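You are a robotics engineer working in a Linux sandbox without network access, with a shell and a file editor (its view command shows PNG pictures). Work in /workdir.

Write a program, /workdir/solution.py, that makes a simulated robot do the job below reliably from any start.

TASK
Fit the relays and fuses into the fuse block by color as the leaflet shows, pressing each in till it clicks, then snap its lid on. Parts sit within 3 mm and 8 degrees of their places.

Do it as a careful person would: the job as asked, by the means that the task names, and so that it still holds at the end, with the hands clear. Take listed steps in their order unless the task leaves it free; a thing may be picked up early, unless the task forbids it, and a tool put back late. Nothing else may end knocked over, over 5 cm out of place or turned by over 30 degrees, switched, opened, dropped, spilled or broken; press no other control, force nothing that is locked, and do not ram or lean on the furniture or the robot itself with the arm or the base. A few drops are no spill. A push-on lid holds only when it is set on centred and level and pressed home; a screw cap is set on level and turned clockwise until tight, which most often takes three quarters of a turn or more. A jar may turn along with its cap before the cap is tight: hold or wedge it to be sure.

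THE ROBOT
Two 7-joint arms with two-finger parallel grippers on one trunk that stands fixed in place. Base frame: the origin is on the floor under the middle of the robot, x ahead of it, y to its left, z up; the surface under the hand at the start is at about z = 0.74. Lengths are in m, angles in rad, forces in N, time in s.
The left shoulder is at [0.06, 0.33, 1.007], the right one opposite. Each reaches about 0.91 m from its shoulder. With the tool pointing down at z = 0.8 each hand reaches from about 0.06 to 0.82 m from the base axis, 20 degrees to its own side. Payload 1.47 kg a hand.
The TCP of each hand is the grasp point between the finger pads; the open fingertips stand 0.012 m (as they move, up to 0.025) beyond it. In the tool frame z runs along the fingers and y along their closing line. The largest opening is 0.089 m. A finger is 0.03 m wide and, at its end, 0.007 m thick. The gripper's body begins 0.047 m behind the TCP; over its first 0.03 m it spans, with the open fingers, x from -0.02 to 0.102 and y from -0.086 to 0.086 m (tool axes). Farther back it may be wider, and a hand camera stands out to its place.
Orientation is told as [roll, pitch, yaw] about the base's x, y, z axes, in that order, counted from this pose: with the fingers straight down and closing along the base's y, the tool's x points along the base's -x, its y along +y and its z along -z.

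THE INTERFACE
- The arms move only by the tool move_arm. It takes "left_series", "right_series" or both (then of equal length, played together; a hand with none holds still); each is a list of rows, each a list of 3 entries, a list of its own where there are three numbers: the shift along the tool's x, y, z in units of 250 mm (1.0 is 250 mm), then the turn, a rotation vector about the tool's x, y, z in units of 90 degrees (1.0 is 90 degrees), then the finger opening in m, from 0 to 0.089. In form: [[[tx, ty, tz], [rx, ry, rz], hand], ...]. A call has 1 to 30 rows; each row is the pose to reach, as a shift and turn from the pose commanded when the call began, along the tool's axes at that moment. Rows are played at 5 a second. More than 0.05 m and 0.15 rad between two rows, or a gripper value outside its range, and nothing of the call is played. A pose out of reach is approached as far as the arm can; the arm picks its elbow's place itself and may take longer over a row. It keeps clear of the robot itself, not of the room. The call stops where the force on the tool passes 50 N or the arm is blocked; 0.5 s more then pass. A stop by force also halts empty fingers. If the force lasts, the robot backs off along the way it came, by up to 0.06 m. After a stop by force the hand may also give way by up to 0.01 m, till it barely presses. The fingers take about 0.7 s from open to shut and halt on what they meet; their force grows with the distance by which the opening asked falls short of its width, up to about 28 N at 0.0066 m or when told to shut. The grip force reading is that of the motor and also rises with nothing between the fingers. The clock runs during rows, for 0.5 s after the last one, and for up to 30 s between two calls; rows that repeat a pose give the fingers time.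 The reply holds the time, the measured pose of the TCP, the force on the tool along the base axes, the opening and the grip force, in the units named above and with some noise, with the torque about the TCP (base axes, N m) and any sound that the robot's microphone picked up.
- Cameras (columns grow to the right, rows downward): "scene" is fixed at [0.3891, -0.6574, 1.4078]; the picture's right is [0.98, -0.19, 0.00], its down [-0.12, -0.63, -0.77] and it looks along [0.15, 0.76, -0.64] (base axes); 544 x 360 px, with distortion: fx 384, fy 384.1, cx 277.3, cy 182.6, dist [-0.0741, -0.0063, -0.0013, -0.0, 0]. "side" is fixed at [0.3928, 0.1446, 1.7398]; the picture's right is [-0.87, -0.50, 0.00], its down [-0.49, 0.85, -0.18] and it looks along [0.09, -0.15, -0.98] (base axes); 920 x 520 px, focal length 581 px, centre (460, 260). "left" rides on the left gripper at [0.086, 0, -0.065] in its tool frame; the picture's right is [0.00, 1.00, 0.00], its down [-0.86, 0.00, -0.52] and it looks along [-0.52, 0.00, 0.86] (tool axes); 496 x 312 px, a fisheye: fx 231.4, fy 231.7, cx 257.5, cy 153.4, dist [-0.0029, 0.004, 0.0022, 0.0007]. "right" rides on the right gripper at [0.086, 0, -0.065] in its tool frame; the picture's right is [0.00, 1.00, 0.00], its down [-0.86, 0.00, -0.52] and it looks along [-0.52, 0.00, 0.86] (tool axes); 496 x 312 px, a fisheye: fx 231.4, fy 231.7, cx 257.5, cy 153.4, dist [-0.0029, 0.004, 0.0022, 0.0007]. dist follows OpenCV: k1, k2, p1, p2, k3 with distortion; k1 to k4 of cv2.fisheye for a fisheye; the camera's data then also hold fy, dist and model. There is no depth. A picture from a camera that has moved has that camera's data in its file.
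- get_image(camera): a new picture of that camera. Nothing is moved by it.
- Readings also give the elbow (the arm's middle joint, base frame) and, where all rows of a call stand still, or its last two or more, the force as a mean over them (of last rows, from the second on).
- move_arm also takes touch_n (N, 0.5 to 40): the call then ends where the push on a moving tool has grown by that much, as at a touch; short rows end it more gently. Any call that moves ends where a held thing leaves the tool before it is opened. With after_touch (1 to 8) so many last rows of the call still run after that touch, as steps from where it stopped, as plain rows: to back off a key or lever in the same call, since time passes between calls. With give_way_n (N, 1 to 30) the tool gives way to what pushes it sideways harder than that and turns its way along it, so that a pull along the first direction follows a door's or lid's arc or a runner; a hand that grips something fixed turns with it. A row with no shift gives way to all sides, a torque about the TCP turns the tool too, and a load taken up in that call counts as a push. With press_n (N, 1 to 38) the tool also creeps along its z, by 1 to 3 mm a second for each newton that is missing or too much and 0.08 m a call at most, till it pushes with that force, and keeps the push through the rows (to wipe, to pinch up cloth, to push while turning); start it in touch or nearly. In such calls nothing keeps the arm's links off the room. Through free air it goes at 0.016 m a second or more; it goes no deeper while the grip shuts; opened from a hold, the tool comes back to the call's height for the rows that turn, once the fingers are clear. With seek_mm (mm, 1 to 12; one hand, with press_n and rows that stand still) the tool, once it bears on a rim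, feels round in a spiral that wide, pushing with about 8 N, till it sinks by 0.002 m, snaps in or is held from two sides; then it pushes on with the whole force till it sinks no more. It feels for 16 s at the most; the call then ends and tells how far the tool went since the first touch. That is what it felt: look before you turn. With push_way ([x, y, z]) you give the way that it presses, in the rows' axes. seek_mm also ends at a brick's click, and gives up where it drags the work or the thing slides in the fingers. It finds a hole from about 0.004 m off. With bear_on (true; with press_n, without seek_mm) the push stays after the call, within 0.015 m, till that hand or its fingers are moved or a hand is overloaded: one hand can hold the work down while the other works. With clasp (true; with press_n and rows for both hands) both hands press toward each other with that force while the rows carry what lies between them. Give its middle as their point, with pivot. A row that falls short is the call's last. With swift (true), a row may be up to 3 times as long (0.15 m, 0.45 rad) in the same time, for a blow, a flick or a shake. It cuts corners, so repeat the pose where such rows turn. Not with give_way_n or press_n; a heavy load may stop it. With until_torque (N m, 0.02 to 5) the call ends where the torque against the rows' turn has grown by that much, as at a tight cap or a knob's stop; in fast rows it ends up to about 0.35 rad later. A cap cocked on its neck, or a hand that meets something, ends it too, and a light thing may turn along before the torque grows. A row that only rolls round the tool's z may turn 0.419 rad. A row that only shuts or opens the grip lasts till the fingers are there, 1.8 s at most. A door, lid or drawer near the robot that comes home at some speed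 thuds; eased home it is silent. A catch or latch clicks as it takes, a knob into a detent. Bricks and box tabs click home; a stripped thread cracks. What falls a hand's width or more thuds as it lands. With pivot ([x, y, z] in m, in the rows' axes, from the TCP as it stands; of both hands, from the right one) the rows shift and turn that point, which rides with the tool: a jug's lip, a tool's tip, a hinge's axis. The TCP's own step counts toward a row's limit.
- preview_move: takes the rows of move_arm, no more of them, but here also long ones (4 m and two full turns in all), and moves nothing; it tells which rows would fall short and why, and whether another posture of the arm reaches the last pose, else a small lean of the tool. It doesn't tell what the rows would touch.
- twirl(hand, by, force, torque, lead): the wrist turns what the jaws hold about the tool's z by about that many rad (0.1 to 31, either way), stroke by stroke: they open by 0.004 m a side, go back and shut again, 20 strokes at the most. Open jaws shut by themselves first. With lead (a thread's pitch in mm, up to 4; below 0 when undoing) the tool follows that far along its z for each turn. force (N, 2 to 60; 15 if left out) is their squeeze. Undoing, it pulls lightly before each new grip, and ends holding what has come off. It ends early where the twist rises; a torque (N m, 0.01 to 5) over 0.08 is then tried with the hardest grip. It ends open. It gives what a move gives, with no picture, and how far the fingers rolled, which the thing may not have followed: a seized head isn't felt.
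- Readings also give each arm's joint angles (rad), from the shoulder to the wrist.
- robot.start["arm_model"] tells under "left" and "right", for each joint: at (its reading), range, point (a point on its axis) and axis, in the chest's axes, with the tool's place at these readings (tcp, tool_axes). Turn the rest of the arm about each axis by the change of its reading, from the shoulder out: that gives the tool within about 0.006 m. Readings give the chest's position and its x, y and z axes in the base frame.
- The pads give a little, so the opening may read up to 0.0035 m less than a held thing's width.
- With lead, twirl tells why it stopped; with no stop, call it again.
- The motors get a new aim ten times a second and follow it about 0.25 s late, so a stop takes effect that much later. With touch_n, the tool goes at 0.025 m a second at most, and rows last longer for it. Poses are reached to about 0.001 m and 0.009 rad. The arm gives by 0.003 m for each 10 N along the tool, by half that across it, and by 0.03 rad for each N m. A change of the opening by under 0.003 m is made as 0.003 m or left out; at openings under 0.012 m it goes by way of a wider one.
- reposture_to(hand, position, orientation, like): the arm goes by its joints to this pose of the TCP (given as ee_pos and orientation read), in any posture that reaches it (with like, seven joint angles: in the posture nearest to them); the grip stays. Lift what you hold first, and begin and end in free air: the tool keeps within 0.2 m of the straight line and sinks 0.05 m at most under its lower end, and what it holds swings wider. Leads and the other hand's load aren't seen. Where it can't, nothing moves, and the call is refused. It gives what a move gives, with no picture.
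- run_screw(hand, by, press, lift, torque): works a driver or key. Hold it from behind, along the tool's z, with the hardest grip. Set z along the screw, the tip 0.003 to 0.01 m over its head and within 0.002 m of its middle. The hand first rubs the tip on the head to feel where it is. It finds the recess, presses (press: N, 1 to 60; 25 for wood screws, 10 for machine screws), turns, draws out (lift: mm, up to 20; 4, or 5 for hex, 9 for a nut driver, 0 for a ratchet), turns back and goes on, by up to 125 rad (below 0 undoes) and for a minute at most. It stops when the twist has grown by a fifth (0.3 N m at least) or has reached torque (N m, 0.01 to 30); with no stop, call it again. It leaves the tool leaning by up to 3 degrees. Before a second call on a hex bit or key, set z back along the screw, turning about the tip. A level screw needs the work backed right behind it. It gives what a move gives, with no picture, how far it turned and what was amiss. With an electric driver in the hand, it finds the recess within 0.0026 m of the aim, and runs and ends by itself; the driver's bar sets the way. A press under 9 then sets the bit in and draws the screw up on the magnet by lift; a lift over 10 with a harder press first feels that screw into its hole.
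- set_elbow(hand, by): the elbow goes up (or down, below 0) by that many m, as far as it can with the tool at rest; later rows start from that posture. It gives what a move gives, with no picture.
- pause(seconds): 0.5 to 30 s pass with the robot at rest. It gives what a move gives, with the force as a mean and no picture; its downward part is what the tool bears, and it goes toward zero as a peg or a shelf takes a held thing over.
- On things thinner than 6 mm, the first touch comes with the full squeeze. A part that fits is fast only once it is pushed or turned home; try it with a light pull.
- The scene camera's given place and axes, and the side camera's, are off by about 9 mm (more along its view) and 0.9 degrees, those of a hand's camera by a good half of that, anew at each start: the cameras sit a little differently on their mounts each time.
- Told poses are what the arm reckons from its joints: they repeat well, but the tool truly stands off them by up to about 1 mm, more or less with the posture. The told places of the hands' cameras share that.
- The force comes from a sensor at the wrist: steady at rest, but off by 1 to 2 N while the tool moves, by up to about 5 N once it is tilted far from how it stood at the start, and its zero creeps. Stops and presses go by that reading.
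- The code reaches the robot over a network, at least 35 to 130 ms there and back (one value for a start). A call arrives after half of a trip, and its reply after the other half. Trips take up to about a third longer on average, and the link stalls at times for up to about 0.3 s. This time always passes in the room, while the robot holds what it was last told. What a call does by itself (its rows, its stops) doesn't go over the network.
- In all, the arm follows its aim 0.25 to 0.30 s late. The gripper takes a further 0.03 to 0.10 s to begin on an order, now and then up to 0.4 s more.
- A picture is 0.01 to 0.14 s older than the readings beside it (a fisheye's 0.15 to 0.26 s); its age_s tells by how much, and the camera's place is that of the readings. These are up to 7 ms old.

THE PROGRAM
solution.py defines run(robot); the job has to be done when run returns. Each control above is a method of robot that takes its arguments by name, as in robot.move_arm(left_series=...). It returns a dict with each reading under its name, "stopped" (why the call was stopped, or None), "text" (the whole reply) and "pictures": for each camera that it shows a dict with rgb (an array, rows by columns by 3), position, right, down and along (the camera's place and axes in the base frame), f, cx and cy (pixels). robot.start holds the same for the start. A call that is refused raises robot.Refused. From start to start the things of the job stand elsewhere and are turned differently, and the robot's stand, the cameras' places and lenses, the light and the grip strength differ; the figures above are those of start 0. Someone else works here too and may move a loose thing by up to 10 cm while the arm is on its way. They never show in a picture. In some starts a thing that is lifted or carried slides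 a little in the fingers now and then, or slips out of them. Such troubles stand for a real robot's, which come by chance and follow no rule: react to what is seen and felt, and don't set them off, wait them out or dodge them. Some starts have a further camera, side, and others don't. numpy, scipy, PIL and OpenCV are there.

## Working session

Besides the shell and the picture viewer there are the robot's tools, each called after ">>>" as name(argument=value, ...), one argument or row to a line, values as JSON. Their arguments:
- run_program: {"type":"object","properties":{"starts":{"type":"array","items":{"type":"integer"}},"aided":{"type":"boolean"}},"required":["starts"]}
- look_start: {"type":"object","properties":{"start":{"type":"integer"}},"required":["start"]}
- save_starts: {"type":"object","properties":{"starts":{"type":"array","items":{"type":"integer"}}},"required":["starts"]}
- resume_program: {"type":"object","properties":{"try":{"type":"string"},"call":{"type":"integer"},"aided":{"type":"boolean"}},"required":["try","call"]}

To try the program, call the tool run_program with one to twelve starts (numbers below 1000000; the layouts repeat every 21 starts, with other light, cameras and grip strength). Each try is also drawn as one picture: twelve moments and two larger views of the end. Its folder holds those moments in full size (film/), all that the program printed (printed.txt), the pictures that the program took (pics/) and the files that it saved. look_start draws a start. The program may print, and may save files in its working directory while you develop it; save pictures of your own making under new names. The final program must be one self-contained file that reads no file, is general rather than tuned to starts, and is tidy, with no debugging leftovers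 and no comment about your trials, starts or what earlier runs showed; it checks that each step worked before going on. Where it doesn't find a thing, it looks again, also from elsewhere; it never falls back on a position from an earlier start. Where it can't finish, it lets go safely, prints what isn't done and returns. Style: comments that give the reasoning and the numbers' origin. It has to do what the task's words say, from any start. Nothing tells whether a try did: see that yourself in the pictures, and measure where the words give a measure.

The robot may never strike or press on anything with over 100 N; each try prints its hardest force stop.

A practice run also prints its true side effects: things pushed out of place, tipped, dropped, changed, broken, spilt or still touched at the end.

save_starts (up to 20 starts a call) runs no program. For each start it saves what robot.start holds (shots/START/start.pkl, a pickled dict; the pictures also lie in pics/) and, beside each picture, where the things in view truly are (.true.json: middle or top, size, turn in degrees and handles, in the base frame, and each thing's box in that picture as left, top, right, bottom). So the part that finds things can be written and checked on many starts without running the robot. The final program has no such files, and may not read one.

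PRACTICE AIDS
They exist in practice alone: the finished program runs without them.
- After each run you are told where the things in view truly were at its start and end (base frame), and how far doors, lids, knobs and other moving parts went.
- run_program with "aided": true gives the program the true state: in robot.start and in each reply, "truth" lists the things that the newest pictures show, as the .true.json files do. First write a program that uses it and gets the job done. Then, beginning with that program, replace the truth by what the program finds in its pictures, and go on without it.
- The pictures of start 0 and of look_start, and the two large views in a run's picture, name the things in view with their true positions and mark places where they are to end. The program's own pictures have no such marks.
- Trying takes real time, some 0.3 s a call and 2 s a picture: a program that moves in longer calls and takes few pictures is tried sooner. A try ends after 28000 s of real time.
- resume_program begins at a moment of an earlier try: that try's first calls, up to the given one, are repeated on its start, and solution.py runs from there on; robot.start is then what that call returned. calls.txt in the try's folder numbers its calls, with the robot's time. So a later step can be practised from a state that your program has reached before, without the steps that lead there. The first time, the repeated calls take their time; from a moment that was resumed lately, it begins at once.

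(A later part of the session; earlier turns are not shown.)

```bash
cd /workdir && cat src/g_search.py
```

```text
# ---------------------------------------------------------------- searching the table

CELL = 4 * MM
# A part's axes when it lies flat, lies on its narrow side, stands on its blades or on its head.
FLAT, ON_EDGE, UPRIGHT, HEAD_DOWN = turn(np.pi / 2 * np.array([EX, EY, 0 * EX, 2 * EX]))


class Part:
    def __init__(self, kind, T, score=1.0, slotted=False):
        self.kind, self.pose, self.score, self.slotted = kind, T, score, slotted
        self.shape, self.stuff = (LID, "dark") if kind == "lid" else (KINDS[kind][0], kind)
        self.studied = False

    def at(self, T):
        return Part(self.kind, T)

    @property
    def centre(self):
        return (self.pose @ self.shape.body[0])[:3, 3]

    @property
    def boxes(self):
        return placed(self.pose, self.shape.boxes)

    @property
    def bottom(self):
        return min(corners(b)[:, 2].min() for b in self.boxes)


def clearest(sights, point, count):
    worth = np.array([sight.locate(point[None])[1][0] for sight in sights])
    return [sights[k] for k in np.argsort(-worth)[:count] if worth[k] > 0]


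def plan(sights, stuffs, points):
    """For each stuff, its mean likeness at the points over all sights that show them."""
    total, weight = np.zeros((len(stuffs),) + points.shape[:-1], np.float32), np.float32(0.05)
    for sight in sights:
        at, worth = sight.locate(points)
        for layer, stuff in zip(total, stuffs):
            layer += worth * lookup(sight.likeness(stuff), at)
        weight = weight + worth.astype(np.float32)
    return total / weight


def search_box(sights, stuff, outline, grid):
    """The best place and turn for a large box on the table. Returns (score, pose)."""
    half = outline.body[1]
    seen = plan(sights, [stuff], grid + 2 * half[2] * EZ)[0]
    n = int(np.hypot(*half[:2]) / CELL) + 6
    offsets = np.stack(np.meshgrid(*[np.arange(-n, n + 1) * CELL] * 2, indexing="ij"), -1)
    best = (-np.inf, None)
    for angle in np.radians(np.arange(0, 180, 3)):
        outside = (np.abs(offsets @ yawed(angle)[:2, :2]) - half[:2]).max(-1)
        top, around = outside < 0, (outside > 0) & (outside < 4 * CELL)
        match = cv2.filter2D(seen, -1, top / top.sum() - around / around.sum(), borderType=cv2.BORDER_REPLICATE)
        if match.max() > best[0]:
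            best = (match.max(), pose(grid[np.unravel_index(match.argmax(), match.shape)], yawed(angle)))
    # Glare on its top, or a neighbour of its colour, draws that match aside.
    sights = clearest(sights, best[1][:3, 3] + 2 * half[2] * EZ, 8)
    return max((refine_box(sights, stuff, outline, best[1] @ pose(aside * EX)) for aside in (0, -0.014, 0.014)),
               key=lambda fit: fit[0])


def refine_box(sights, stuff, outline, T):
    if not sights:
        return 0.0, T
    for blur, spread in ((2.5, 4 * MM), (1.0, 1 * MM)):
        score, T = outline.refine(sights, stuff, T, np.eye(3), [spread, spread, 0, 0, 0, 8 * spread], blur, spread)
    return score, T


def search_fallen_lid(sights, near, across):
    """A lid that has fallen may lie on other things or lean on them, within so far across from
    the pose near on the table. Returns (score, pose)."""
    outline, rng, fits = OUTLINES[LID], np.random.default_rng(0), [(0.0, near)]
    sights = clearest(sights, near[:3, 3] + 0.08 * EZ, 4)
    steps = rng.uniform(-1, 1, (2400, 6)) * (across, 0.04, 0.02, 0.1, 0.45, 0.15) + (0, 0, 0.025, 0, 0, 0)
    poses = stepped(near @ LID_BODY[0], steps) @ inv(LID_BODY[0])
    if sights:
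        scores = outline.score(sights, "dark", poses, 4.0)
        for T in poses[np.argsort(-scores)[:5]]:
            for blur, size in ((4.0, 10 * MM), (2.0, 3 * MM), (1.0, 1 * MM)):
                score, T = outline.refine(sights, "dark", T, near[:3, :3], size * np.array([1, 1, 1, 6, 10, 6]), blur)
            fits.append((score, T))
    return max(fits, key=lambda fit: fit[0])


def search_leaflet(sights, grid):
    """It stands somewhere behind the block and faces the robot. Returns (score, pose)."""
    feet = grid[len(grid) // 2::5, ::5].reshape(-1, 3)
    sights = sorted(sights, key=lambda sight: -sight.pose[0, 2] - sight.pose[0, 3])[:8]
    poses = pose(feet, LEAFLET_LEAN)
    T = poses[LEAFLET_OUTLINE.score(sights, "paper", poses, 5.0).argmax()]
    for blur, spread in ((5.0, 10 * MM), (2.5, 3 * MM)):
        score, T = LEAFLET_OUTLINE.refine(sights, "paper", T, np.eye(3), [spread, spread, 0, 0, 0, 3 * spread], blur)
    return score, T


def resting(shape, point, supports):
    """The poses in which a part may rest about a point, and how unusual each is."""
    stances = [(FLAT, shape.size[1] / 2, 0), (ON_EDGE, shape.size[0] / 2, 0.05),
               (UPRIGHT, shape.size[2] / 2 + BLADE, 0.08), (HEAD_DOWN, shape.size[2] / 2, 0.08)]
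    spots = np.array([(x, y, 0) for x in (-6, -2, 2, 6) for y in (-6, -2, 2, 6)]) * MM
    poses, odd = [], []
    for k, b in enumerate(grown([b for b, _ in supports], np.array([6, 6, 0]) * MM)):
        drop = first_hit(point + EZ, -EZ[None], [b])[0][0]
        for R, rise, rare in stances if np.isfinite(drop) else ():
            for angle in np.radians(np.arange(0, 180 if R[2, 2] ** 2 > 0.5 else 360, 15)):
                poses.append(pose(point + spots + (1 - drop + rise) * EZ, yawed(angle) @ R) @ inv(shape.body[0]))
                odd += [rare + (0.05 if k else 0)] * len(spots)
    return np.reshape(poses, (-1, 4, 4)), np.array(odd)


def in_slot(sights, kind, strip, near=None):
    """The best fit for a part that stands across a strip with its blades in a slot.

    This is a narrow guess, and a pale part earns little by its colour on the white strip:
    its score is raised by 0.35, which puts an empty strip at about 0.2.
    """
    (B, half), outline = strip, OUTLINES[KINDS[kind][0]]
    poses = B @ pose(np.arange(-0.125, 0.126, 0.002)[:, None] * EX + half[2] * EZ, yawed(np.pi / 2))
    if near is not None:
        poses = poses[np.linalg.norm(poses[:, :2, 3] - near[:2], axis=1) < 0.02]
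    if not len(poses):
        return Part(kind, B, -1.0)
    worth = np.array([sight.locate(poses[:, :3, 3] + 0.03 * EZ)[1] for sight in sights])
    worth *= worth > 0.2
    scores = sum(w * outline.evidence(sight, kind, poses, 1.0) for sight, w in zip(sights, worth) if w.any())
    scores = (scores - 0.1) / (worth.sum(0) + 0.1)
    T = poses[scores.argmax()]
    T = outline.refine(clearest(sights, T[:3, 3] + 0.03 * EZ, 6) or sights, kind, T, np.eye(3),
                       [0.5 * MM, 0.5 * MM, 0, 0, 0, 0.02], 1.0, rounds=4)[1]
    return Part(kind, T, scores.max() + 0.35, slotted=True)


def fit_part(sights, kind, point, supports):
    """The part of this kind that best explains the sights near the point."""
    shape = KINDS[kind][0]
    outline, best = OUTLINES[shape], Part(kind, pose(point), -1.0)
    poses, odd = resting(shape, point, supports)
    if not len(poses):
        return best
    scores = outline.score(sights[:4], kind, poses, 2.5) - odd
    for _ in range(4):
        k = scores.argmax()
        score, T = outline.refine(sights, kind, poses[k], np.eye(3), [2 * MM, 2 * MM, 0, 0, 0, 0.1], 1.0, rounds=5)
        if score - odd[k] > best.score:
            best = Part(kind, T, score - odd[k])
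        alike = np.linalg.norm(poses[:, :3, :3] - poses[k, :3, :3], axis=1).max(1) < 0.6
        scores[alike & (np.abs(poses[:, 2, 3] - poses[k, 2, 3]) < 1 * MM)] = -np.inf
    slots = [in_slot(sights, kind, b, point) for b, stuff in supports if stuff == "paper"]
    return max([leaning(sights, best, [b for b, _ in sights[0].known[1:]])] + slots, key=lambda part: part.score)


def leaning(sights, part, props):
    """A part may lean on one of the props: all six freedoms, if that is clearly better."""
    outline, middle, axes = OUTLINES[part.shape], part.shape.body[0], np.eye(3)
    level, T = outline.refine(sights, part.kind, part.pose, axes, [0.5 * MM, 0.5 * MM, 0, 0, 0, 0.03], 1.0)
    flat, tries = Part(part.kind, T, min(level, part.score + 0.02)), []
    if part.score < 0.25 or gaps(part.boxes, props).min() > 4 * MM:
        return flat
    for lean in (0 * EX, 0.35 * EZ, -0.35 * EZ, 0.25 * EX, -0.25 * EX):
        start = Part(part.kind, T @ middle @ pose(R=turn(lean)) @ inv(middle), 0)
        tries.append(outline.refine(sights, part.kind, moved(start.pose, (part.bottom - start.bottom) * EZ),
                                    axes, np.repeat([2 * MM, 0.1], 3), 1.5, rounds=5))
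    score, free = outline.refine(sights, part.kind, max(tries, key=lambda t: t[0])[1], axes,
                                 np.repeat([0.8 * MM, 0.05], 3), 1.0)
    free = Part(part.kind, free, score - 0.03)
    propped = abs(free.pose[2, :3]).max() < np.cos(0.15) and gaps(free.boxes, props).min() < 2 * MM
    return free if propped and free.score > level and free.bottom > part.bottom - 8 * MM else flat


def tumbled(sights, part):
    """A part that has fallen on other things may lie any way up, even with a corner in a socket.
    So much freedom always fits a little better, for which 0.08 is taken off the score."""
    outline, rng = OUTLINES[part.shape], np.random.default_rng(0)
    poses = pose(part.centre + rng.uniform(-7, 7, (3000, 3)) * MM,
                 Rotation.from_quat(rng.normal(size=(3000, 4))).as_matrix()) @ inv(part.shape.body[0])
    fits = sorted(zip(outline.score(sights, part.kind, poses, 3.0), poses), key=lambda fit: -fit[0])
    for keep, blur, size in ((12, 2.5, 1.0), (4, 1.5, 0.5), (2, 1.0, 0.25)):
        spread = size * np.repeat([3 * MM, 0.2], 3)
        fits = sorted((outline.refine(sights, part.kind, T, np.eye(3), spread, blur, rounds=5)
                       for _, T in fits[:keep]), key=lambda fit: -fit[0])
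    return Part(part.kind, fits[0][1], fits[0][0] - 0.08)


def true_kind(sights, part):
    """Of the kinds of this shape, the one that fits its lit upper face best. In the shade orange
    passes for brown, and grey for black."""
    kinds, outline = [kind for kind in KINDS if KINDS[kind][0] is part.shape], OUTLINES[part.shape]
    upper = (outline.extra == 0) & (unit(outline.areas) @ part.pose[2, :3] > 0.6)
    fits = np.zeros(len(kinds))
    for sight in sights:
        at, worth = sight.locate(apply(part.pose, outline.points[upper]))
        fits += [lookup(np.log(sight.density(kind, 0.02) + 1e-6), at) @ (worth > 0) for kind in kinds]
    return kinds[fits.argmax()]


def search_parts(sights, kinds, grid, allowed, supports):
    """Candidates for each kind, from the strips and the peaks of its colour at five heights, best first."""
    heights, names, found = np.array([6, 15, 26, 38, 55]) * MM, sorted(set(kinds)), []
    for kind, layer in zip(names, plan(sights, names, grid + heights[:, None, None, None] * EZ)):
        found += [in_slot(sights, kind, b) for b, stuff in supports if stuff == "paper"]
        layer = gaussian_filter(layer, (0, 1.3, 1.3)) - 0.5 * np.maximum(gaussian_filter(layer, (0, 6, 6)), 0)
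        best = np.where(allowed, layer.max(0), -1)
        for tried in range(14):
            i, j = np.unravel_index(best.argmax(), best.shape)
            point = grid[i, j] + heights[layer[:, i, j].argmax()] * EZ
            near = clearest(sights, point + 0.01 * EZ, 6)
            # A very good fit ends the search at once, a fair one after six peaks.
            good = [part.centre for part in found if part.kind == kind and part.score > (0.9 if tried < 6 else 0.55)]
            if best[i, j] < 0 or (good and (kinds.count(kind) == 1 or np.ptp(good, axis=0).max() > 0.02)):
                break
            part = fit_part(near, kind, point, supports) if near else None
            if part and true_kind(near, part) == kind:
                found.append(part)
            best[np.linalg.norm(grid - grid[i, j], axis=-1) < 0.022] = -1
    return sorted(found, key=lambda part: -part.score)


def bare_wood(sights, grid):
    """Where the table top shows: in a good share of the sights, since tall things hide it in some."""
    share, weight = 0, 0.02
    for sight in sights:
        at, worth = sight.locate(grid)
        share, weight = share + worth * (lookup(sight.map("wood", 1.0), at) > -0.35), weight + worth
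    return share / weight > 0.3


def footprint(boxes, grid):
    mask = np.zeros(grid.shape[:2], np.uint8)
    axes = np.stack([grid[1, 0] - grid[0, 0], grid[0, 1] - grid[0, 0]]) / CELL ** 2
    for b in boxes:
        cells = np.round((corners(b) - grid[0, 0]) @ axes[::-1].T).astype(np.int32)
        cv2.fillConvexPoly(mask, cv2.convexHull(cells), 1)
    return mask > 0


def table_top(bare):
    """The largest stretch of wood with all that stands on it; the next table begins after a gap."""
    _, labels, stats, _ = cv2.connectedComponentsWithStats(cv2.erode(bare.astype(np.uint8), np.ones((5, 5))))
    wood = cv2.dilate((labels == 1 + stats[1:, cv2.CC_STAT_AREA].argmax()).astype(np.uint8), np.ones((5, 5)))
    return cv2.fillConvexPoly(wood, cv2.convexHull(cv2.findNonZero(wood)), 1) > 0


def upright_box(points, margin, half_height):
    (x, y), size, angle = cv2.minAreaRect(points[:, :2].astype(np.float32))
    return pose([x, y, points[0, 2]], yawed(np.radians(angle))), np.r_[np.array(size) / 2 + margin, half_height]


def blobs(mask, grid):
    """Boxes round the patches of a mask. Small things nearby are taken to be up to 45 mm tall."""
    count, labels = cv2.connectedComponents(cv2.morphologyEx(mask.astype(np.uint8), cv2.MORPH_OPEN, np.ones((2, 2))))
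    boxes = [upright_box(grid[labels == k], CELL, 0.045) for k in range(1, count) if (labels == k).sum() >= 8]
    return [b for b in boxes if b[1].max() < 0.075]


class Table:
    """Where everything stands, as last seen."""

    def __init__(self, block):
        self.block, self.lid, self.leaflet, self.headroom = block, None, None, HEADROOM
        self.strips, self.parts, self.seated, self.clutter, self.hunches = [], [], [], [], []
        self.bumps = []     # boxes round the spots where a hand met something unseen
        self.grid = apply(block, np.stack(np.meshgrid(
            np.arange(-0.38, 0.42, CELL), np.arange(-0.55, 0.55, CELL), -BLOCK_HEIGHT, indexing="ij"), -1)[:, :, 0])
        self.top, self.bare = np.ones(self.grid.shape[:2], bool), np.zeros(self.grid.shape[:2], bool)
        self.board = placed(block, [box((-900, 900), (-900, 900), (-60, -30))])[0]

    @property
    def height(self):
        return self.block[2, 3] - BLOCK_HEIGHT

    @property
    def ceiling(self):
        return self.height + self.headroom

    def supports(self, but=None):
        """What a part can rest on, the table first: pairs of box and stuff."""
        dark = placed(self.block, BLOCK_BOXES[:3])
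        if self.lid is not None and but != "lid":
            dark += placed(self.lid, LID_BOXES)
        return ([(self.board, "wood")] + [(b, "dark") for b in dark]
                + [(placed(T, [STRIP_BOX])[0], "paper") for T in self.strips])

    def rests(self):
        """The supports, and the collars, on which a dropped part may come to lie."""
        return self.supports() + [(b, "dark") for b in placed(self.block, BLOCK_BOXES[3:])]

    def tall(self):
        """The leaflet, and the next workplaces: they have fixtures from half a metre to either
        side, and their own leaflets in the far corners."""
        if self.leaflet is None:
            return []
        front = (inv(self.block) @ self.leaflet)[0, 3] / MM - 15
        return placed(self.leaflet, [LEAFLET_STAND]) + placed(
            self.block, [box(x, (s * y, s * 800), (-30, z))
                         for x, y, z in (((front, 700), 395, 240), ((-400, 700), 500, 130)) for s in (-1, 1)])

    def seated_parts(self):
        return [Part(socket[0], self.block @ seat(socket)) for socket in self.seated]

    def known(self, but=None):
        return (self.supports(but) + [(b, "print") for b in self.tall()]
                + [(part.boxes[0], part.kind) for part in self.parts + self.seated_parts() if part is not but])

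    def obstacles(self, but=None):
        """Everything on the table that a hand must keep off."""
        return (placed(self.block, BLOCK_BOXES[3:]) + [b for b, _ in self.supports(but)[1:]]
                + self.tall() + self.clutter + [part.boxes[0] for part in self.seated_parts()]
                + [b for part in self.parts if part is not but for b in part.boxes])

    def sights(self, views, but=None):
        known = self.known(but)
        Sight.map.cache_clear()     # the earlier sights are done with
        return [Sight(view, known) for view in views]

    def missing(self):
        """The kinds of the parts that are neither seated nor known to lie somewhere."""
        kinds = [socket[0] for socket in SOCKETS if socket not in self.seated]
        for part in self.parts:
            kinds.remove(part.kind)
        return kinds

    def complete(self):
        return self.lid is not None and not self.missing()

    def find_lid(self, views):
        self.lid = None
        sights = self.sights(views)
        score, T = search_box(sights, "dark", OUTLINES[LID], self.grid)
        if len(self.seated) == len(SOCKETS):
            debug("   flat lid %.2f" % score, T[:3, 3].round(3))
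            fallen = max(search_fallen_lid(sights, T, 0.03),
                         search_fallen_lid(sights, moved(self.block, -BLOCK_HEIGHT * EZ), 0.1), key=lambda fit: fit[0])
            if fallen[0] > score + 0.05:
                score, T = fallen
        self.lid = T if score > 0.25 else None
        debug("   lid %.2f" % score, T[:3, 3].round(3))

    def find_parts(self, views):
        """Where two kinds claim one spot (brown and orange, grey and white), the better fit has it."""
        if not self.missing():
            return
        reach = np.min([np.linalg.norm(self.grid - SHOULDER[hand], axis=-1) for hand in HANDS], 0)
        allowed = self.top & ~footprint(self.tall(), self.grid) & (reach < 0.94)    # 0.91 m and the fingertips
        self.hunches = search_parts(self.sights(views), self.missing(), self.grid, allowed, self.rests())
        for part in self.hunches:
            if part.kind in self.missing() and self.credible(part):
                self.add(part)
                debug("   found", part.kind, "%.2f" % part.score, part.centre.round(3), part.slotted, part.pose[2, :3].round(2))

    def refit(self, kind, point, views):
        """Adds a part of this kind if the views show one about the point, and returns it.
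        While the fit is less than good, the search widens: to 35 mm round, then to any way up."""
        sights, rests = self.sights(views), self.rests()
        if not sights:
            return None
        fits = [fit_part(sights, kind, point, rests)]
        if fits[0].score < 0.8:
            near = np.linalg.norm((self.grid - point)[..., :2], axis=-1) < 0.035
            fits += [part for part in search_parts(sights, [kind], self.grid, near, rests)
                     if np.linalg.norm((part.centre - point)[:2]) < 0.045]
        best = max(fits, key=lambda part: part.score)
        if 0.1 < best.score < 0.8 and len(sights) > 1 and gaps(best.boxes, self.obstacles()).min() < 8 * MM:
            fits.append(tumbled(sights, best))
        debug("   refit", kind, [("%.2f" % p.score, ((p.centre - point) * 1e3).round().tolist(), p.pose[2, :3].round(2).tolist()) for p in sorted(fits, key=lambda p: -p.score)[:2]])
        for part in sorted(fits, key=lambda part: -part.score):
            if self.credible(part) and true_kind(sights, part) == kind:
                self.add(part)
                return part
        return None

    def credible(self, part):
        """Parts that are there mostly score from 0.5 up, while other things and shadows stay under 0.4.
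        Where the wood was bare before there is nothing to mistake for a part, but a shadow for a brown one.
        Nor can it be inside another thing, though it may dip into the block's sockets."""
        under = self.bare[footprint(grown(part.boxes[:1], CELL), self.grid)]
        newcomer = part.kind != "brown" and under.sum() > 0.9 * under.size
        return part.score > (0.28 if newcomer else 0.42) and all(
            gaps(part.boxes[:1], [b]).min() > (-10 if stuff == "dark" else -4) * MM for b, stuff in self.known())

    def add(self, part):
        self.parts.append(part)
        self.clutter = [b for b in self.clutter if np.linalg.norm(b[0][:2, 3] - part.centre[:2]) > 0.02]

    def confirm(self, part, views):
        """Whether the part still lies where it was seen; if so its pose is brought up to date."""
        sights = clearest(self.sights(views, part), part.centre + 0.012 * EZ, 3)
        if not sights:
            return True
        score, T = OUTLINES[part.shape].refine(sights, part.kind, part.pose, np.eye(3),
                                               [1.5 * MM, 1.5 * MM, 0, 0, 0, 0.05], 1.0, 0.01)
        debug("   confirm", part.kind, "%.2f" % part.score, "%.2f" % score, np.round((T - part.pose)[:2, 3] * 1e3, 1))
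        if score + 0.35 * part.slotted < 0.55 * min(part.score, 1.0):
            return False
        part.pose = T
        return True

    def confirm_lid(self, views):
        """From near by its ends are out of sight, so a small shift along its length means nothing."""
        sights = clearest(self.sights(views, "lid"), apply(self.lid, LID_HANDLE[0][None, :3, 3])[0] + 0.01 * EZ, 4)
        score, T = refine_box(sights, "dark", OUTLINES[LID], self.lid)
        debug("   confirm lid %.2f" % score, np.round((T - self.lid)[:2, 3] * 1e3, 1))
        across, along = (inv(self.lid) @ T)[:2, 3]
        if score < 0.2 or abs(across) > 6 * MM or abs(along) > 12 * MM:
            return False
        self.lid = T @ pose(-along * EY)
        return True

    def update(self, views):
        """Forgets what the views show to be gone, and searches them for all that is missing."""
        if self.lid is None or (self.shown(views, self.lid[:3, 3] + 0.06 * EZ) and not self.confirm_lid(views)):
            self.find_lid(views)
        self.parts = [part for part in self.parts
                      if not self.shown(views, part.centre + 0.02 * EZ) or self.confirm(part, views)]
        self.find_parts(views)

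    def shown(self, views, point):
        """Whether the point lies near, and well within, one of the views."""
        return any(np.linalg.norm(ray) < 0.3 and unit(ray)[2] > 0.85
                   for ray in (apply(inv(view.pose), point[None])[0] for view in views))

    def map(self, views):
        self.find_lid(views)
        score, T = search_leaflet(self.sights(views), self.grid)
        self.leaflet = T if score > 0.07 else None
        for _ in range(2):
            score, T = search_box(self.sights(views), "paper", STRIP_OUTLINE, self.grid)
            if score > 0.4:
                self.strips.append(T)
        self.bare = bare_wood(self.sights(views), self.grid)
        self.top = table_top(self.bare)
        self.board = upright_box(self.grid[self.top] - 0.02 * EZ, 0, 0.02)
        self.find_parts(views)
        explained = placed(self.block, BLOCK_BOXES) + [b for b, _ in self.known()[1:]] + [
            placed(part.pose, [part.shape.hull])[0] for part in self.parts]
        inland = cv2.erode(self.top.astype(np.uint8), np.ones((7, 7))) > 0
        self.clutter = blobs(inland & ~self.bare & ~footprint(grown(explained, 0.02), self.grid), self.grid)
```

```bash
cd /workdir && cat src/f_fitting.py src/d_cameras.py
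```

```text
# ---------------------------------------------------------------- telling things by colour and outline

STUFFS = {"wood": WOOD, "paper": (186, 186, 185), "dark": (40, 40, 43), "metal": (150, 150, 147),
          **{kind: colour for kind, (_, colour) in KINDS.items()}}
# Colour space: log brightness, red against green and yellow against blue, all relative to the wood.
CELL_LOW, CELL_SIZE, CELLS = np.array([-2.2, -1.3, -1.4]), np.array([0.08, 0.03, 0.04]), (39, 87, 63)


def wood_colour(pixels):
    """The median colour of wood. Its red is the first to be overexposed and its blue the last."""
    brightest = pixels.max(1)
    sound = pixels[brightest <= max(250, np.percentile(brightest, 10))] + 1
    return np.median(sound / sound[:, 2:], 0) * np.median(pixels[:, 2])


def colour_cell(rgb):
    r, g, b = np.moveaxis(np.log((rgb + 8) / (WOOD + 8)), -1, 0)
    index = (np.stack([(r + g + b) / 3, r - g, (r + g) / 2 - b], -1) - CELL_LOW) / CELL_SIZE
    return np.ravel_multi_index(tuple(np.moveaxis(index.astype(int), -1, 0)), CELLS, mode="clip")


@functools.lru_cache(None)
def colour_density(stuff, wood, shade):
    """How often a stuff shows each colour, from a simple model of the light.

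    A face is either lit from above, with some glare off the lamps, or shaded and tinted by the wood.
    shade is the share of the latter. wood is how the camera sees the wood, which tells where it overexposes.
    """
    if stuff == "room":     # beyond the table any dull colour may show
        return sum(colour_density(name, wood, shade) for name in ("wood", "paper", "dark", "metal", "brown", "white"))
    if stuff == "print":
        return sum(colour_density(name, wood, shade) for name in STUFFS)
    rng, n = np.random.default_rng(0), 60000

    def scatter(median, spread):
        return median * np.exp(rng.normal(0, spread, (n, 1)))

    shaded = rng.random((n, 1)) < (0.12 if stuff == "wood" else shade)
    tint = (WOOD / WOOD.mean()) ** (2.2 * rng.random((n, 1)) * (0.3 if stuff == "wood" else 1))
    light = np.where(shaded, scatter(0.35, 0.7) * tint, scatter(0.95, 0.8 if stuff == "metal" else 0.3))
    glare = np.where(shaded, scatter(0.002, 1.0), scatter(0.012, 1.0 if stuff == "wood" else 1.7))
    rgb = 255 * ((np.array(STUFFS[stuff]) / 255) ** 2.2 * light + glare) ** (1 / 2.2)
    if stuff != "wood":     # cameras differ in saturation, which also shifts the wood that all is measured by
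        grey = rgb.mean(1, keepdims=True)
        rgb = grey * (rgb / grey) ** scatter(1, 0.12) * (WOOD / WOOD.mean()) ** rng.normal(0, 0.15, (n, 1))
    rgb = np.minimum(rgb, 255 * WOOD / wood * scatter(1, 0.05))
    counts = np.bincount(colour_cell(rgb), minlength=np.prod(CELLS)).reshape(CELLS) / n
    return (0.95 * gaussian_filter(counts, 0.7) + 0.05 * gaussian_filter(counts, 2.5)).ravel().astype(np.float32)


def bench_colour(views, block):
    """How the wood looks to one camera, whatever its cast: from the mostly bare table in front of the block."""
    patch = moved(block, -BLOCK_HEIGHT * EZ), np.arange(-200, -80, 4) * MM, np.arange(-120, 120, 4) * MM
    return wood_colour(np.vstack([view.rectified(view.rgb, *patch)[view.rectified(view.free(), *patch) > 0.99]
                                  for view in views]))


class Sight:
    """A view read against the things known to stand in it: pairs of box and stuff."""

    def __init__(self, view, known):
        self.view, self.known, self.pose = view, known, view.pose
        known = known + [(b, "dark") for b in placed(view.tool, hand_boxes(view.gap)[:7])]
        depth, which = first_hit(self.pose[:3, 3], view.eye.rays[::2, ::2] @ self.pose[:3, :3].T,
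                                 [b for b, _ in known])
        stuff = np.array([name for _, name in known] + ["room"])[which]
        self.depth = (view.full_size(np.minimum(depth, 9)) * view.eye.lit).astype(np.float32)
        # The wood is the measure of this picture's light. Grey things, 0.3 less warm, are left out.
        smooth = blurred(view.rgb, 0.7)
        table = smooth[::2, ::2][(stuff == "wood") & (depth < 0.6)]
        light = np.log((table + 1) / view.eye.wood)
        table = table[(np.abs(light[:, 0] - light[:, 2]) < 0.2) & (light[:, 1] > -0.8)]
        self.gain = (WOOD / (wood_colour(table) if len(table) > 1000 else view.eye.wood)).astype(np.float32)
        self.cell = colour_cell(smooth * self.gain).astype(np.int32)
        self.expected = sum(view.full_size(blurred((stuff == name).astype(np.float32), 1.0)) * self.density(name)
                            for name in set(stuff.ravel()))
        if view.earlier is not None:
            self.expected *= self.sameness(view.earlier)

    def sameness(self, earlier):
        """How much likelier an earlier sight makes each pixel: tenfold if it looks as it did, a tenth if it
        has changed for no known reason. That shows a part even against a thing of its own colour."""
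        points = self.pose[:3, 3] + self.view.eye.rays @ self.pose[:3, :3].T * self.depth[..., None]
        at = earlier.view.project(points)
        alike = (self.depth > 0) & (np.abs(lookup(earlier.depth, at) - self.depth) < 8 * MM)
        now, then = (np.log(blurred(sight.view.rgb, 1.0).mean(-1) + 8) for sight in (self, earlier))
        change = now - lookup(then, at)
        change = blurred((change - np.median(change[alike])) ** 2, 1.0)
        return np.where(alike, 0.1 + 10 * np.exp(-change / (2 * 0.08 ** 2)), 1)

    def locate(self, points):
        """The pixels of points, and what the view of each is worth: most if near and steep, 0 if hidden."""
        at, rays = self.view.project(points), self.pose[:3, 3] - points
        distance = np.linalg.norm(rays, axis=-1)
        clear = lookup(self.depth, at) > distance - 4 * MM
        return at, clear * np.maximum(rays[..., 2], 0) / distance * (0.25 / np.maximum(distance, 0.1)) ** 2

    def density(self, stuff, shade=0.3):
        return colour_density(stuff, tuple(self.view.eye.wood), shade)[self.cell] + 2e-7

    def likeness(self, stuff):
        """From 1 where a pixel can only be this stuff to -1 where it can't be; 0 if it may be either."""
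        own = self.density(stuff)
        ratio = own / (self.expected + 0.02 * np.maximum(self.density("print") - own, 0) + 2e-6)
        return np.tanh(np.log(ratio) / 2.5).astype(np.float32)

    @functools.lru_cache(60)    # what the fit of one part needs; all maps of all sights would take 200 MB
    def map(self, stuff, blur):
        return self.edges(blur) if stuff == "edges" else blurred(self.likeness(stuff), blur)

    def edges(self, blur):
        """The gradient's strength and way (as a doubled angle), over brightness and colour."""
        r, g, b = np.moveaxis(blurred(self.view.rgb, blur) * self.gain, -1, 0)
        down, across = np.gradient(np.dstack([(r + g + b) / 3, 1.2 * (r - g), 1.2 * ((r + g) / 2 - b)]), axis=(0, 1))
        field = np.dstack([(across ** 2 - down ** 2).sum(-1), (2 * across * down).sum(-1)])
        return (field * blur / np.sqrt(np.linalg.norm(field, axis=-1, keepdims=True) * blur + 1e-6)).astype(np.float32)


class Outline:
    """Sample points on the faces and edges of a box, and of further boxes or thin plates on it."""

    def __init__(self, body, extras=(), extra_stuff=None, samples=4):
        self.body, self.extra_stuff = body, extra_stuff
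        faces, edges = [], []
        for extra, (B, half) in [(False, body)] + [(True, b) for b in extras]:
            centre, n = B[:3, 3], 2 if extra else samples
            spots, axes = (2 * np.arange(n) + 1) / n - 1, np.diag(half)
            for k, (i, j) in enumerate(((1, 2), (0, 2), (0, 1))):
                if min(half[i], half[j]) > MM:
                    faces += [(centre + s * axes[k] + u * axes[i] + v * axes[j],
                               s * np.eye(3)[k] * 4 * half[i] * half[j] / n ** 2, extra)
                              for s in (-1, 1) for u in spots for v in spots]
                if half[k] > MM:
                    edges += [(centre + u * axes[k] + s * axes[i] + t * axes[j], np.eye(3)[k] * 2 * half[k] / n,
                               s * np.eye(3)[i], t * np.eye(3)[j], extra)
                              for s in (-1, 1) for t in (-1, 1) for u in spots]
        self.points, self.areas, self.extra = [np.array(c, np.float32) for c in zip(*faces)]
        self.rims, self.lengths, self.side_a, self.side_b, self.extra_rim = [
            np.array(c, np.float32) for c in zip(*edges)]
        self.area = np.linalg.norm(self.areas[self.extra == 0], axis=1).sum() / 4    # mean silhouette
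        self.length = 4 * np.sqrt(self.area)

    def evidence(self, sight, stuff, poses, blur):
        """For each pose: how well a thing of this stuff there explains the picture (about 1 if it is there).

        Faces count by their colour, edges by the gradient across them, and the silhouette also by
        the step in colour from inside to outside. What is hidden counts for nothing.
        """
        in_camera = (inv(sight.pose) @ poses).astype(np.float32)
        eye = inv(in_camera)[:, None, :3, 3]
        centre, half = self.body[0][:3, 3].astype(np.float32), self.body[1].astype(np.float32)

        def pixels(points):
            return sight.view.eye.project(apply(in_camera, points)).astype(np.float32)

        def visible(points, at, extra):
            rays = eye - points
            clear = lookup(sight.depth, at) > np.linalg.norm(rays, axis=-1) - 2 * MM
            d = rays[:, extra > 0] + 1e-9
            mid, span = (centre - points[extra > 0]) / d, (half - 0.1 * MM) / np.abs(d)
            near, far = (mid - span).max(-1), (mid + span).min(-1)
            clear[:, extra > 0] &= (near > far) | (far < 0)
            return clear, unit(rays)

        def likeness(at, extra):
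            value = lookup(sight.map(stuff, blur), at)
            value[:, extra > 0] = lookup(sight.map(self.extra_stuff or stuff, blur), at[:, extra > 0])
            return value

        at = pixels(self.points)
        clear, rays = visible(self.points, at, self.extra)
        region = (clear * np.maximum((rays * self.areas).sum(-1), 0) * likeness(at, self.extra)).sum(1)

        rays = unit(eye - self.rims)
        across = np.cross(self.lengths, rays)
        length = np.linalg.norm(across, axis=-1)
        step = 1.5 * blur * np.linalg.norm(eye, axis=-1) / sight.view.eye.focal[0]
        out = unit(across) * (np.sign((across * (self.side_a + self.side_b)).sum(-1)) * step)[..., None]
        inner, outer = pixels(self.rims - out), pixels(self.rims + out)
        at, (u, v) = (inner + outer) / 2, np.moveaxis(unit(outer - inner), -1, 0)
        field = lookup(sight.map("edges", blur), at)
        sharp = np.log1p(np.maximum(field[..., 0] * (u * u - v * v) + field[..., 1] * 2 * u * v, 0) / 3) - 0.5
        a, b = (rays * self.side_a).sum(-1), (rays * self.side_b).sum(-1)
        silhouette, crease = a * b < 0, np.clip(np.minimum(a, b) / 0.25, 0, 1) * (self.extra_rim == 0)
        contrast = (likeness(inner, self.extra_rim) - likeness(outer, self.extra_rim)) / 2
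        rim = (visible(self.rims, at, self.extra_rim)[0] * length
               * (silhouette * (0.7 * sharp + contrast) + 0.5 * crease * sharp)).sum(1)
        return 0.4 * region / self.area + 0.3 * rim / self.length

    def score(self, sights, stuff, poses, blur):
        """The mean evidence of the sights; the poses are taken in batches to spare memory."""
        return np.concatenate([np.mean([self.evidence(sight, stuff, poses[k:k + 200], blur) for sight in sights], 0)
                               for k in range(0, len(poses), 200)])

    def refine(self, sights, stuff, T, axes, spread, blur, tie=0.0, rounds=8):
        """Climbs to the best pose near T by ever smaller random steps. Returns (score, pose).

        spread gives the size of the first steps along and about the given axes; 0 holds one fixed.
        tie is what a step of that size costs; it keeps what the pictures don't show from drifting.
        """
        rng = np.random.default_rng(0)
        frame = pose(apply(T, self.body[0][None, :3, 3])[0], axes)
        mean, size = np.zeros(6), np.array(spread, float)

        def rate(steps):
            poses = stepped(frame, steps) @ inv(frame) @ T
            cost = tie * ((steps / np.maximum(spread, 1e-9)) ** 2).sum(1)
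            return self.score(sights, stuff, poses, blur) - cost, poses

        for _ in range(rounds):
            steps = mean + size * np.vstack([np.zeros(6), rng.normal(size=(16 * np.count_nonzero(spread), 6))])
            best = steps[np.argsort(-rate(steps)[0])[:len(steps) // 7]]
            mean, size = best.mean(0), 0.35 * size + 0.6 * best.std(0) + 0.3 * np.abs(best.mean(0) - mean)
        score, poses = rate(mean[None])
        return score[0], poses[0]


OUTLINES = {shape: Outline(shape.body, shape.blades, "metal") for shape in (FUSE, BIG_RELAY, SMALL_RELAY)}
OUTLINES[LID] = Outline(LID_BODY, [LID_HANDLE], samples=10)
STRIP_OUTLINE, LEAFLET_OUTLINE = Outline(STRIP_BOX, samples=10), Outline(LEAFLET_FACE, samples=16)


# ---------------------------------------------------------------- the hand cameras

def told_pose(picture):
    return pose(picture["position"], np.stack([picture[k] for k in ("right", "down", "along")], 1))


def blurred(image, sigma):
    return cv2.GaussianBlur(np.asarray(image, np.float32), (0, 0), sigma)


def lookup(image, pixels):
    """Interpolates an image at any array of pixel positions; outside it gives 0."""
    flat = pixels.reshape(-1, 2).astype(np.float32)
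    n = len(flat)
    flat = np.vstack([flat, np.zeros((1024 - n % 1024, 2), np.float32)]).reshape(-1, 1024, 2)
    values = cv2.remap(image, flat, None, cv2.INTER_LINEAR)
    return values.reshape((-1,) + image.shape[2:])[:n].reshape(pixels.shape[:-1] + image.shape[2:])


class Eye:
    """A hand's fisheye camera: its lens, its told mount and the error found in that mount."""

    def __init__(self, picture, tool):
        self.focal = np.array([picture["f"], picture["fy"]])
        self.centre = np.array([picture["cx"], picture["cy"]])
        self.dist = np.r_[picture["dist"][::-1], 1]
        self.told_mount = inv(tool) @ told_pose(picture)
        self.error, self.wood = np.zeros(6), WOOD
        rows, columns = picture["rgb"].shape[:2]
        offset = np.stack(np.meshgrid(np.arange(columns), np.arange(rows)), -1) - self.centre
        angles = np.linspace(0, 1.5, 300)
        angle = np.interp(np.linalg.norm(offset / self.focal, axis=-1), angles * self.bent(angles), angles)
        self.rays = np.dstack([unit(offset / self.focal) * np.sin(angle)[..., None], np.cos(angle)])
        # The lens lights a circle about as wide as the picture.
        self.lit = np.linalg.norm(offset, axis=-1) < 0.485 * columns

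    @property
    def mount(self):
        return stepped(self.told_mount, self.error)

    def bent(self, angle):
        return np.polyval(self.dist, angle * angle)

    def project(self, points):
        off_axis = np.hypot(points[..., 0], points[..., 1]) + 1e-9
        angle = np.arctan2(off_axis, points[..., 2])
        return points[..., :2] * (angle * self.bent(angle) / off_axis)[..., None] * self.focal + self.centre


class View:
    """A picture, with where it was taken from."""

    def __init__(self, eye, picture, gap):
        self.eye, self.gap, self.told = eye, gap, told_pose(picture)
        self.rgb = picture["rgb"]
        self.earlier = None     # a Sight from the same place, to be compared with

    @property
    def pose(self):
        return stepped(self.told, self.eye.error)

    @property
    def tool(self):
        return self.told @ inv(self.eye.told_mount)

    def free(self):
        """The pixels that the lens lights and the fingers don't hide."""
        mount = self.eye.mount
        fingers = first_hit(mount[:3, 3], self.eye.rays[::2, ::2] @ mount[:3, :3].T,
                            grown(hand_boxes(self.gap)[:7], 2 * MM))[1] >= 0
        return self.eye.lit & ~self.full_size(fingers)

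    def full_size(self, half):
        return half.repeat(2, 0).repeat(2, 1)[:self.rgb.shape[0], :self.rgb.shape[1]]

    def project(self, points):
        T = self.pose
        return self.eye.project((points - T[:3, 3]) @ T[:3, :3])

    def rectified(self, image, T, xs, ys):
        """The image laid on the plane z = 0 of T, with rows along xs and columns along ys."""
        grid = np.stack(np.meshgrid(xs, ys, 0.0, indexing="ij"), -1)[:, :, 0]
        return lookup(image.astype(np.float32), self.project(apply(T, grid)))
```

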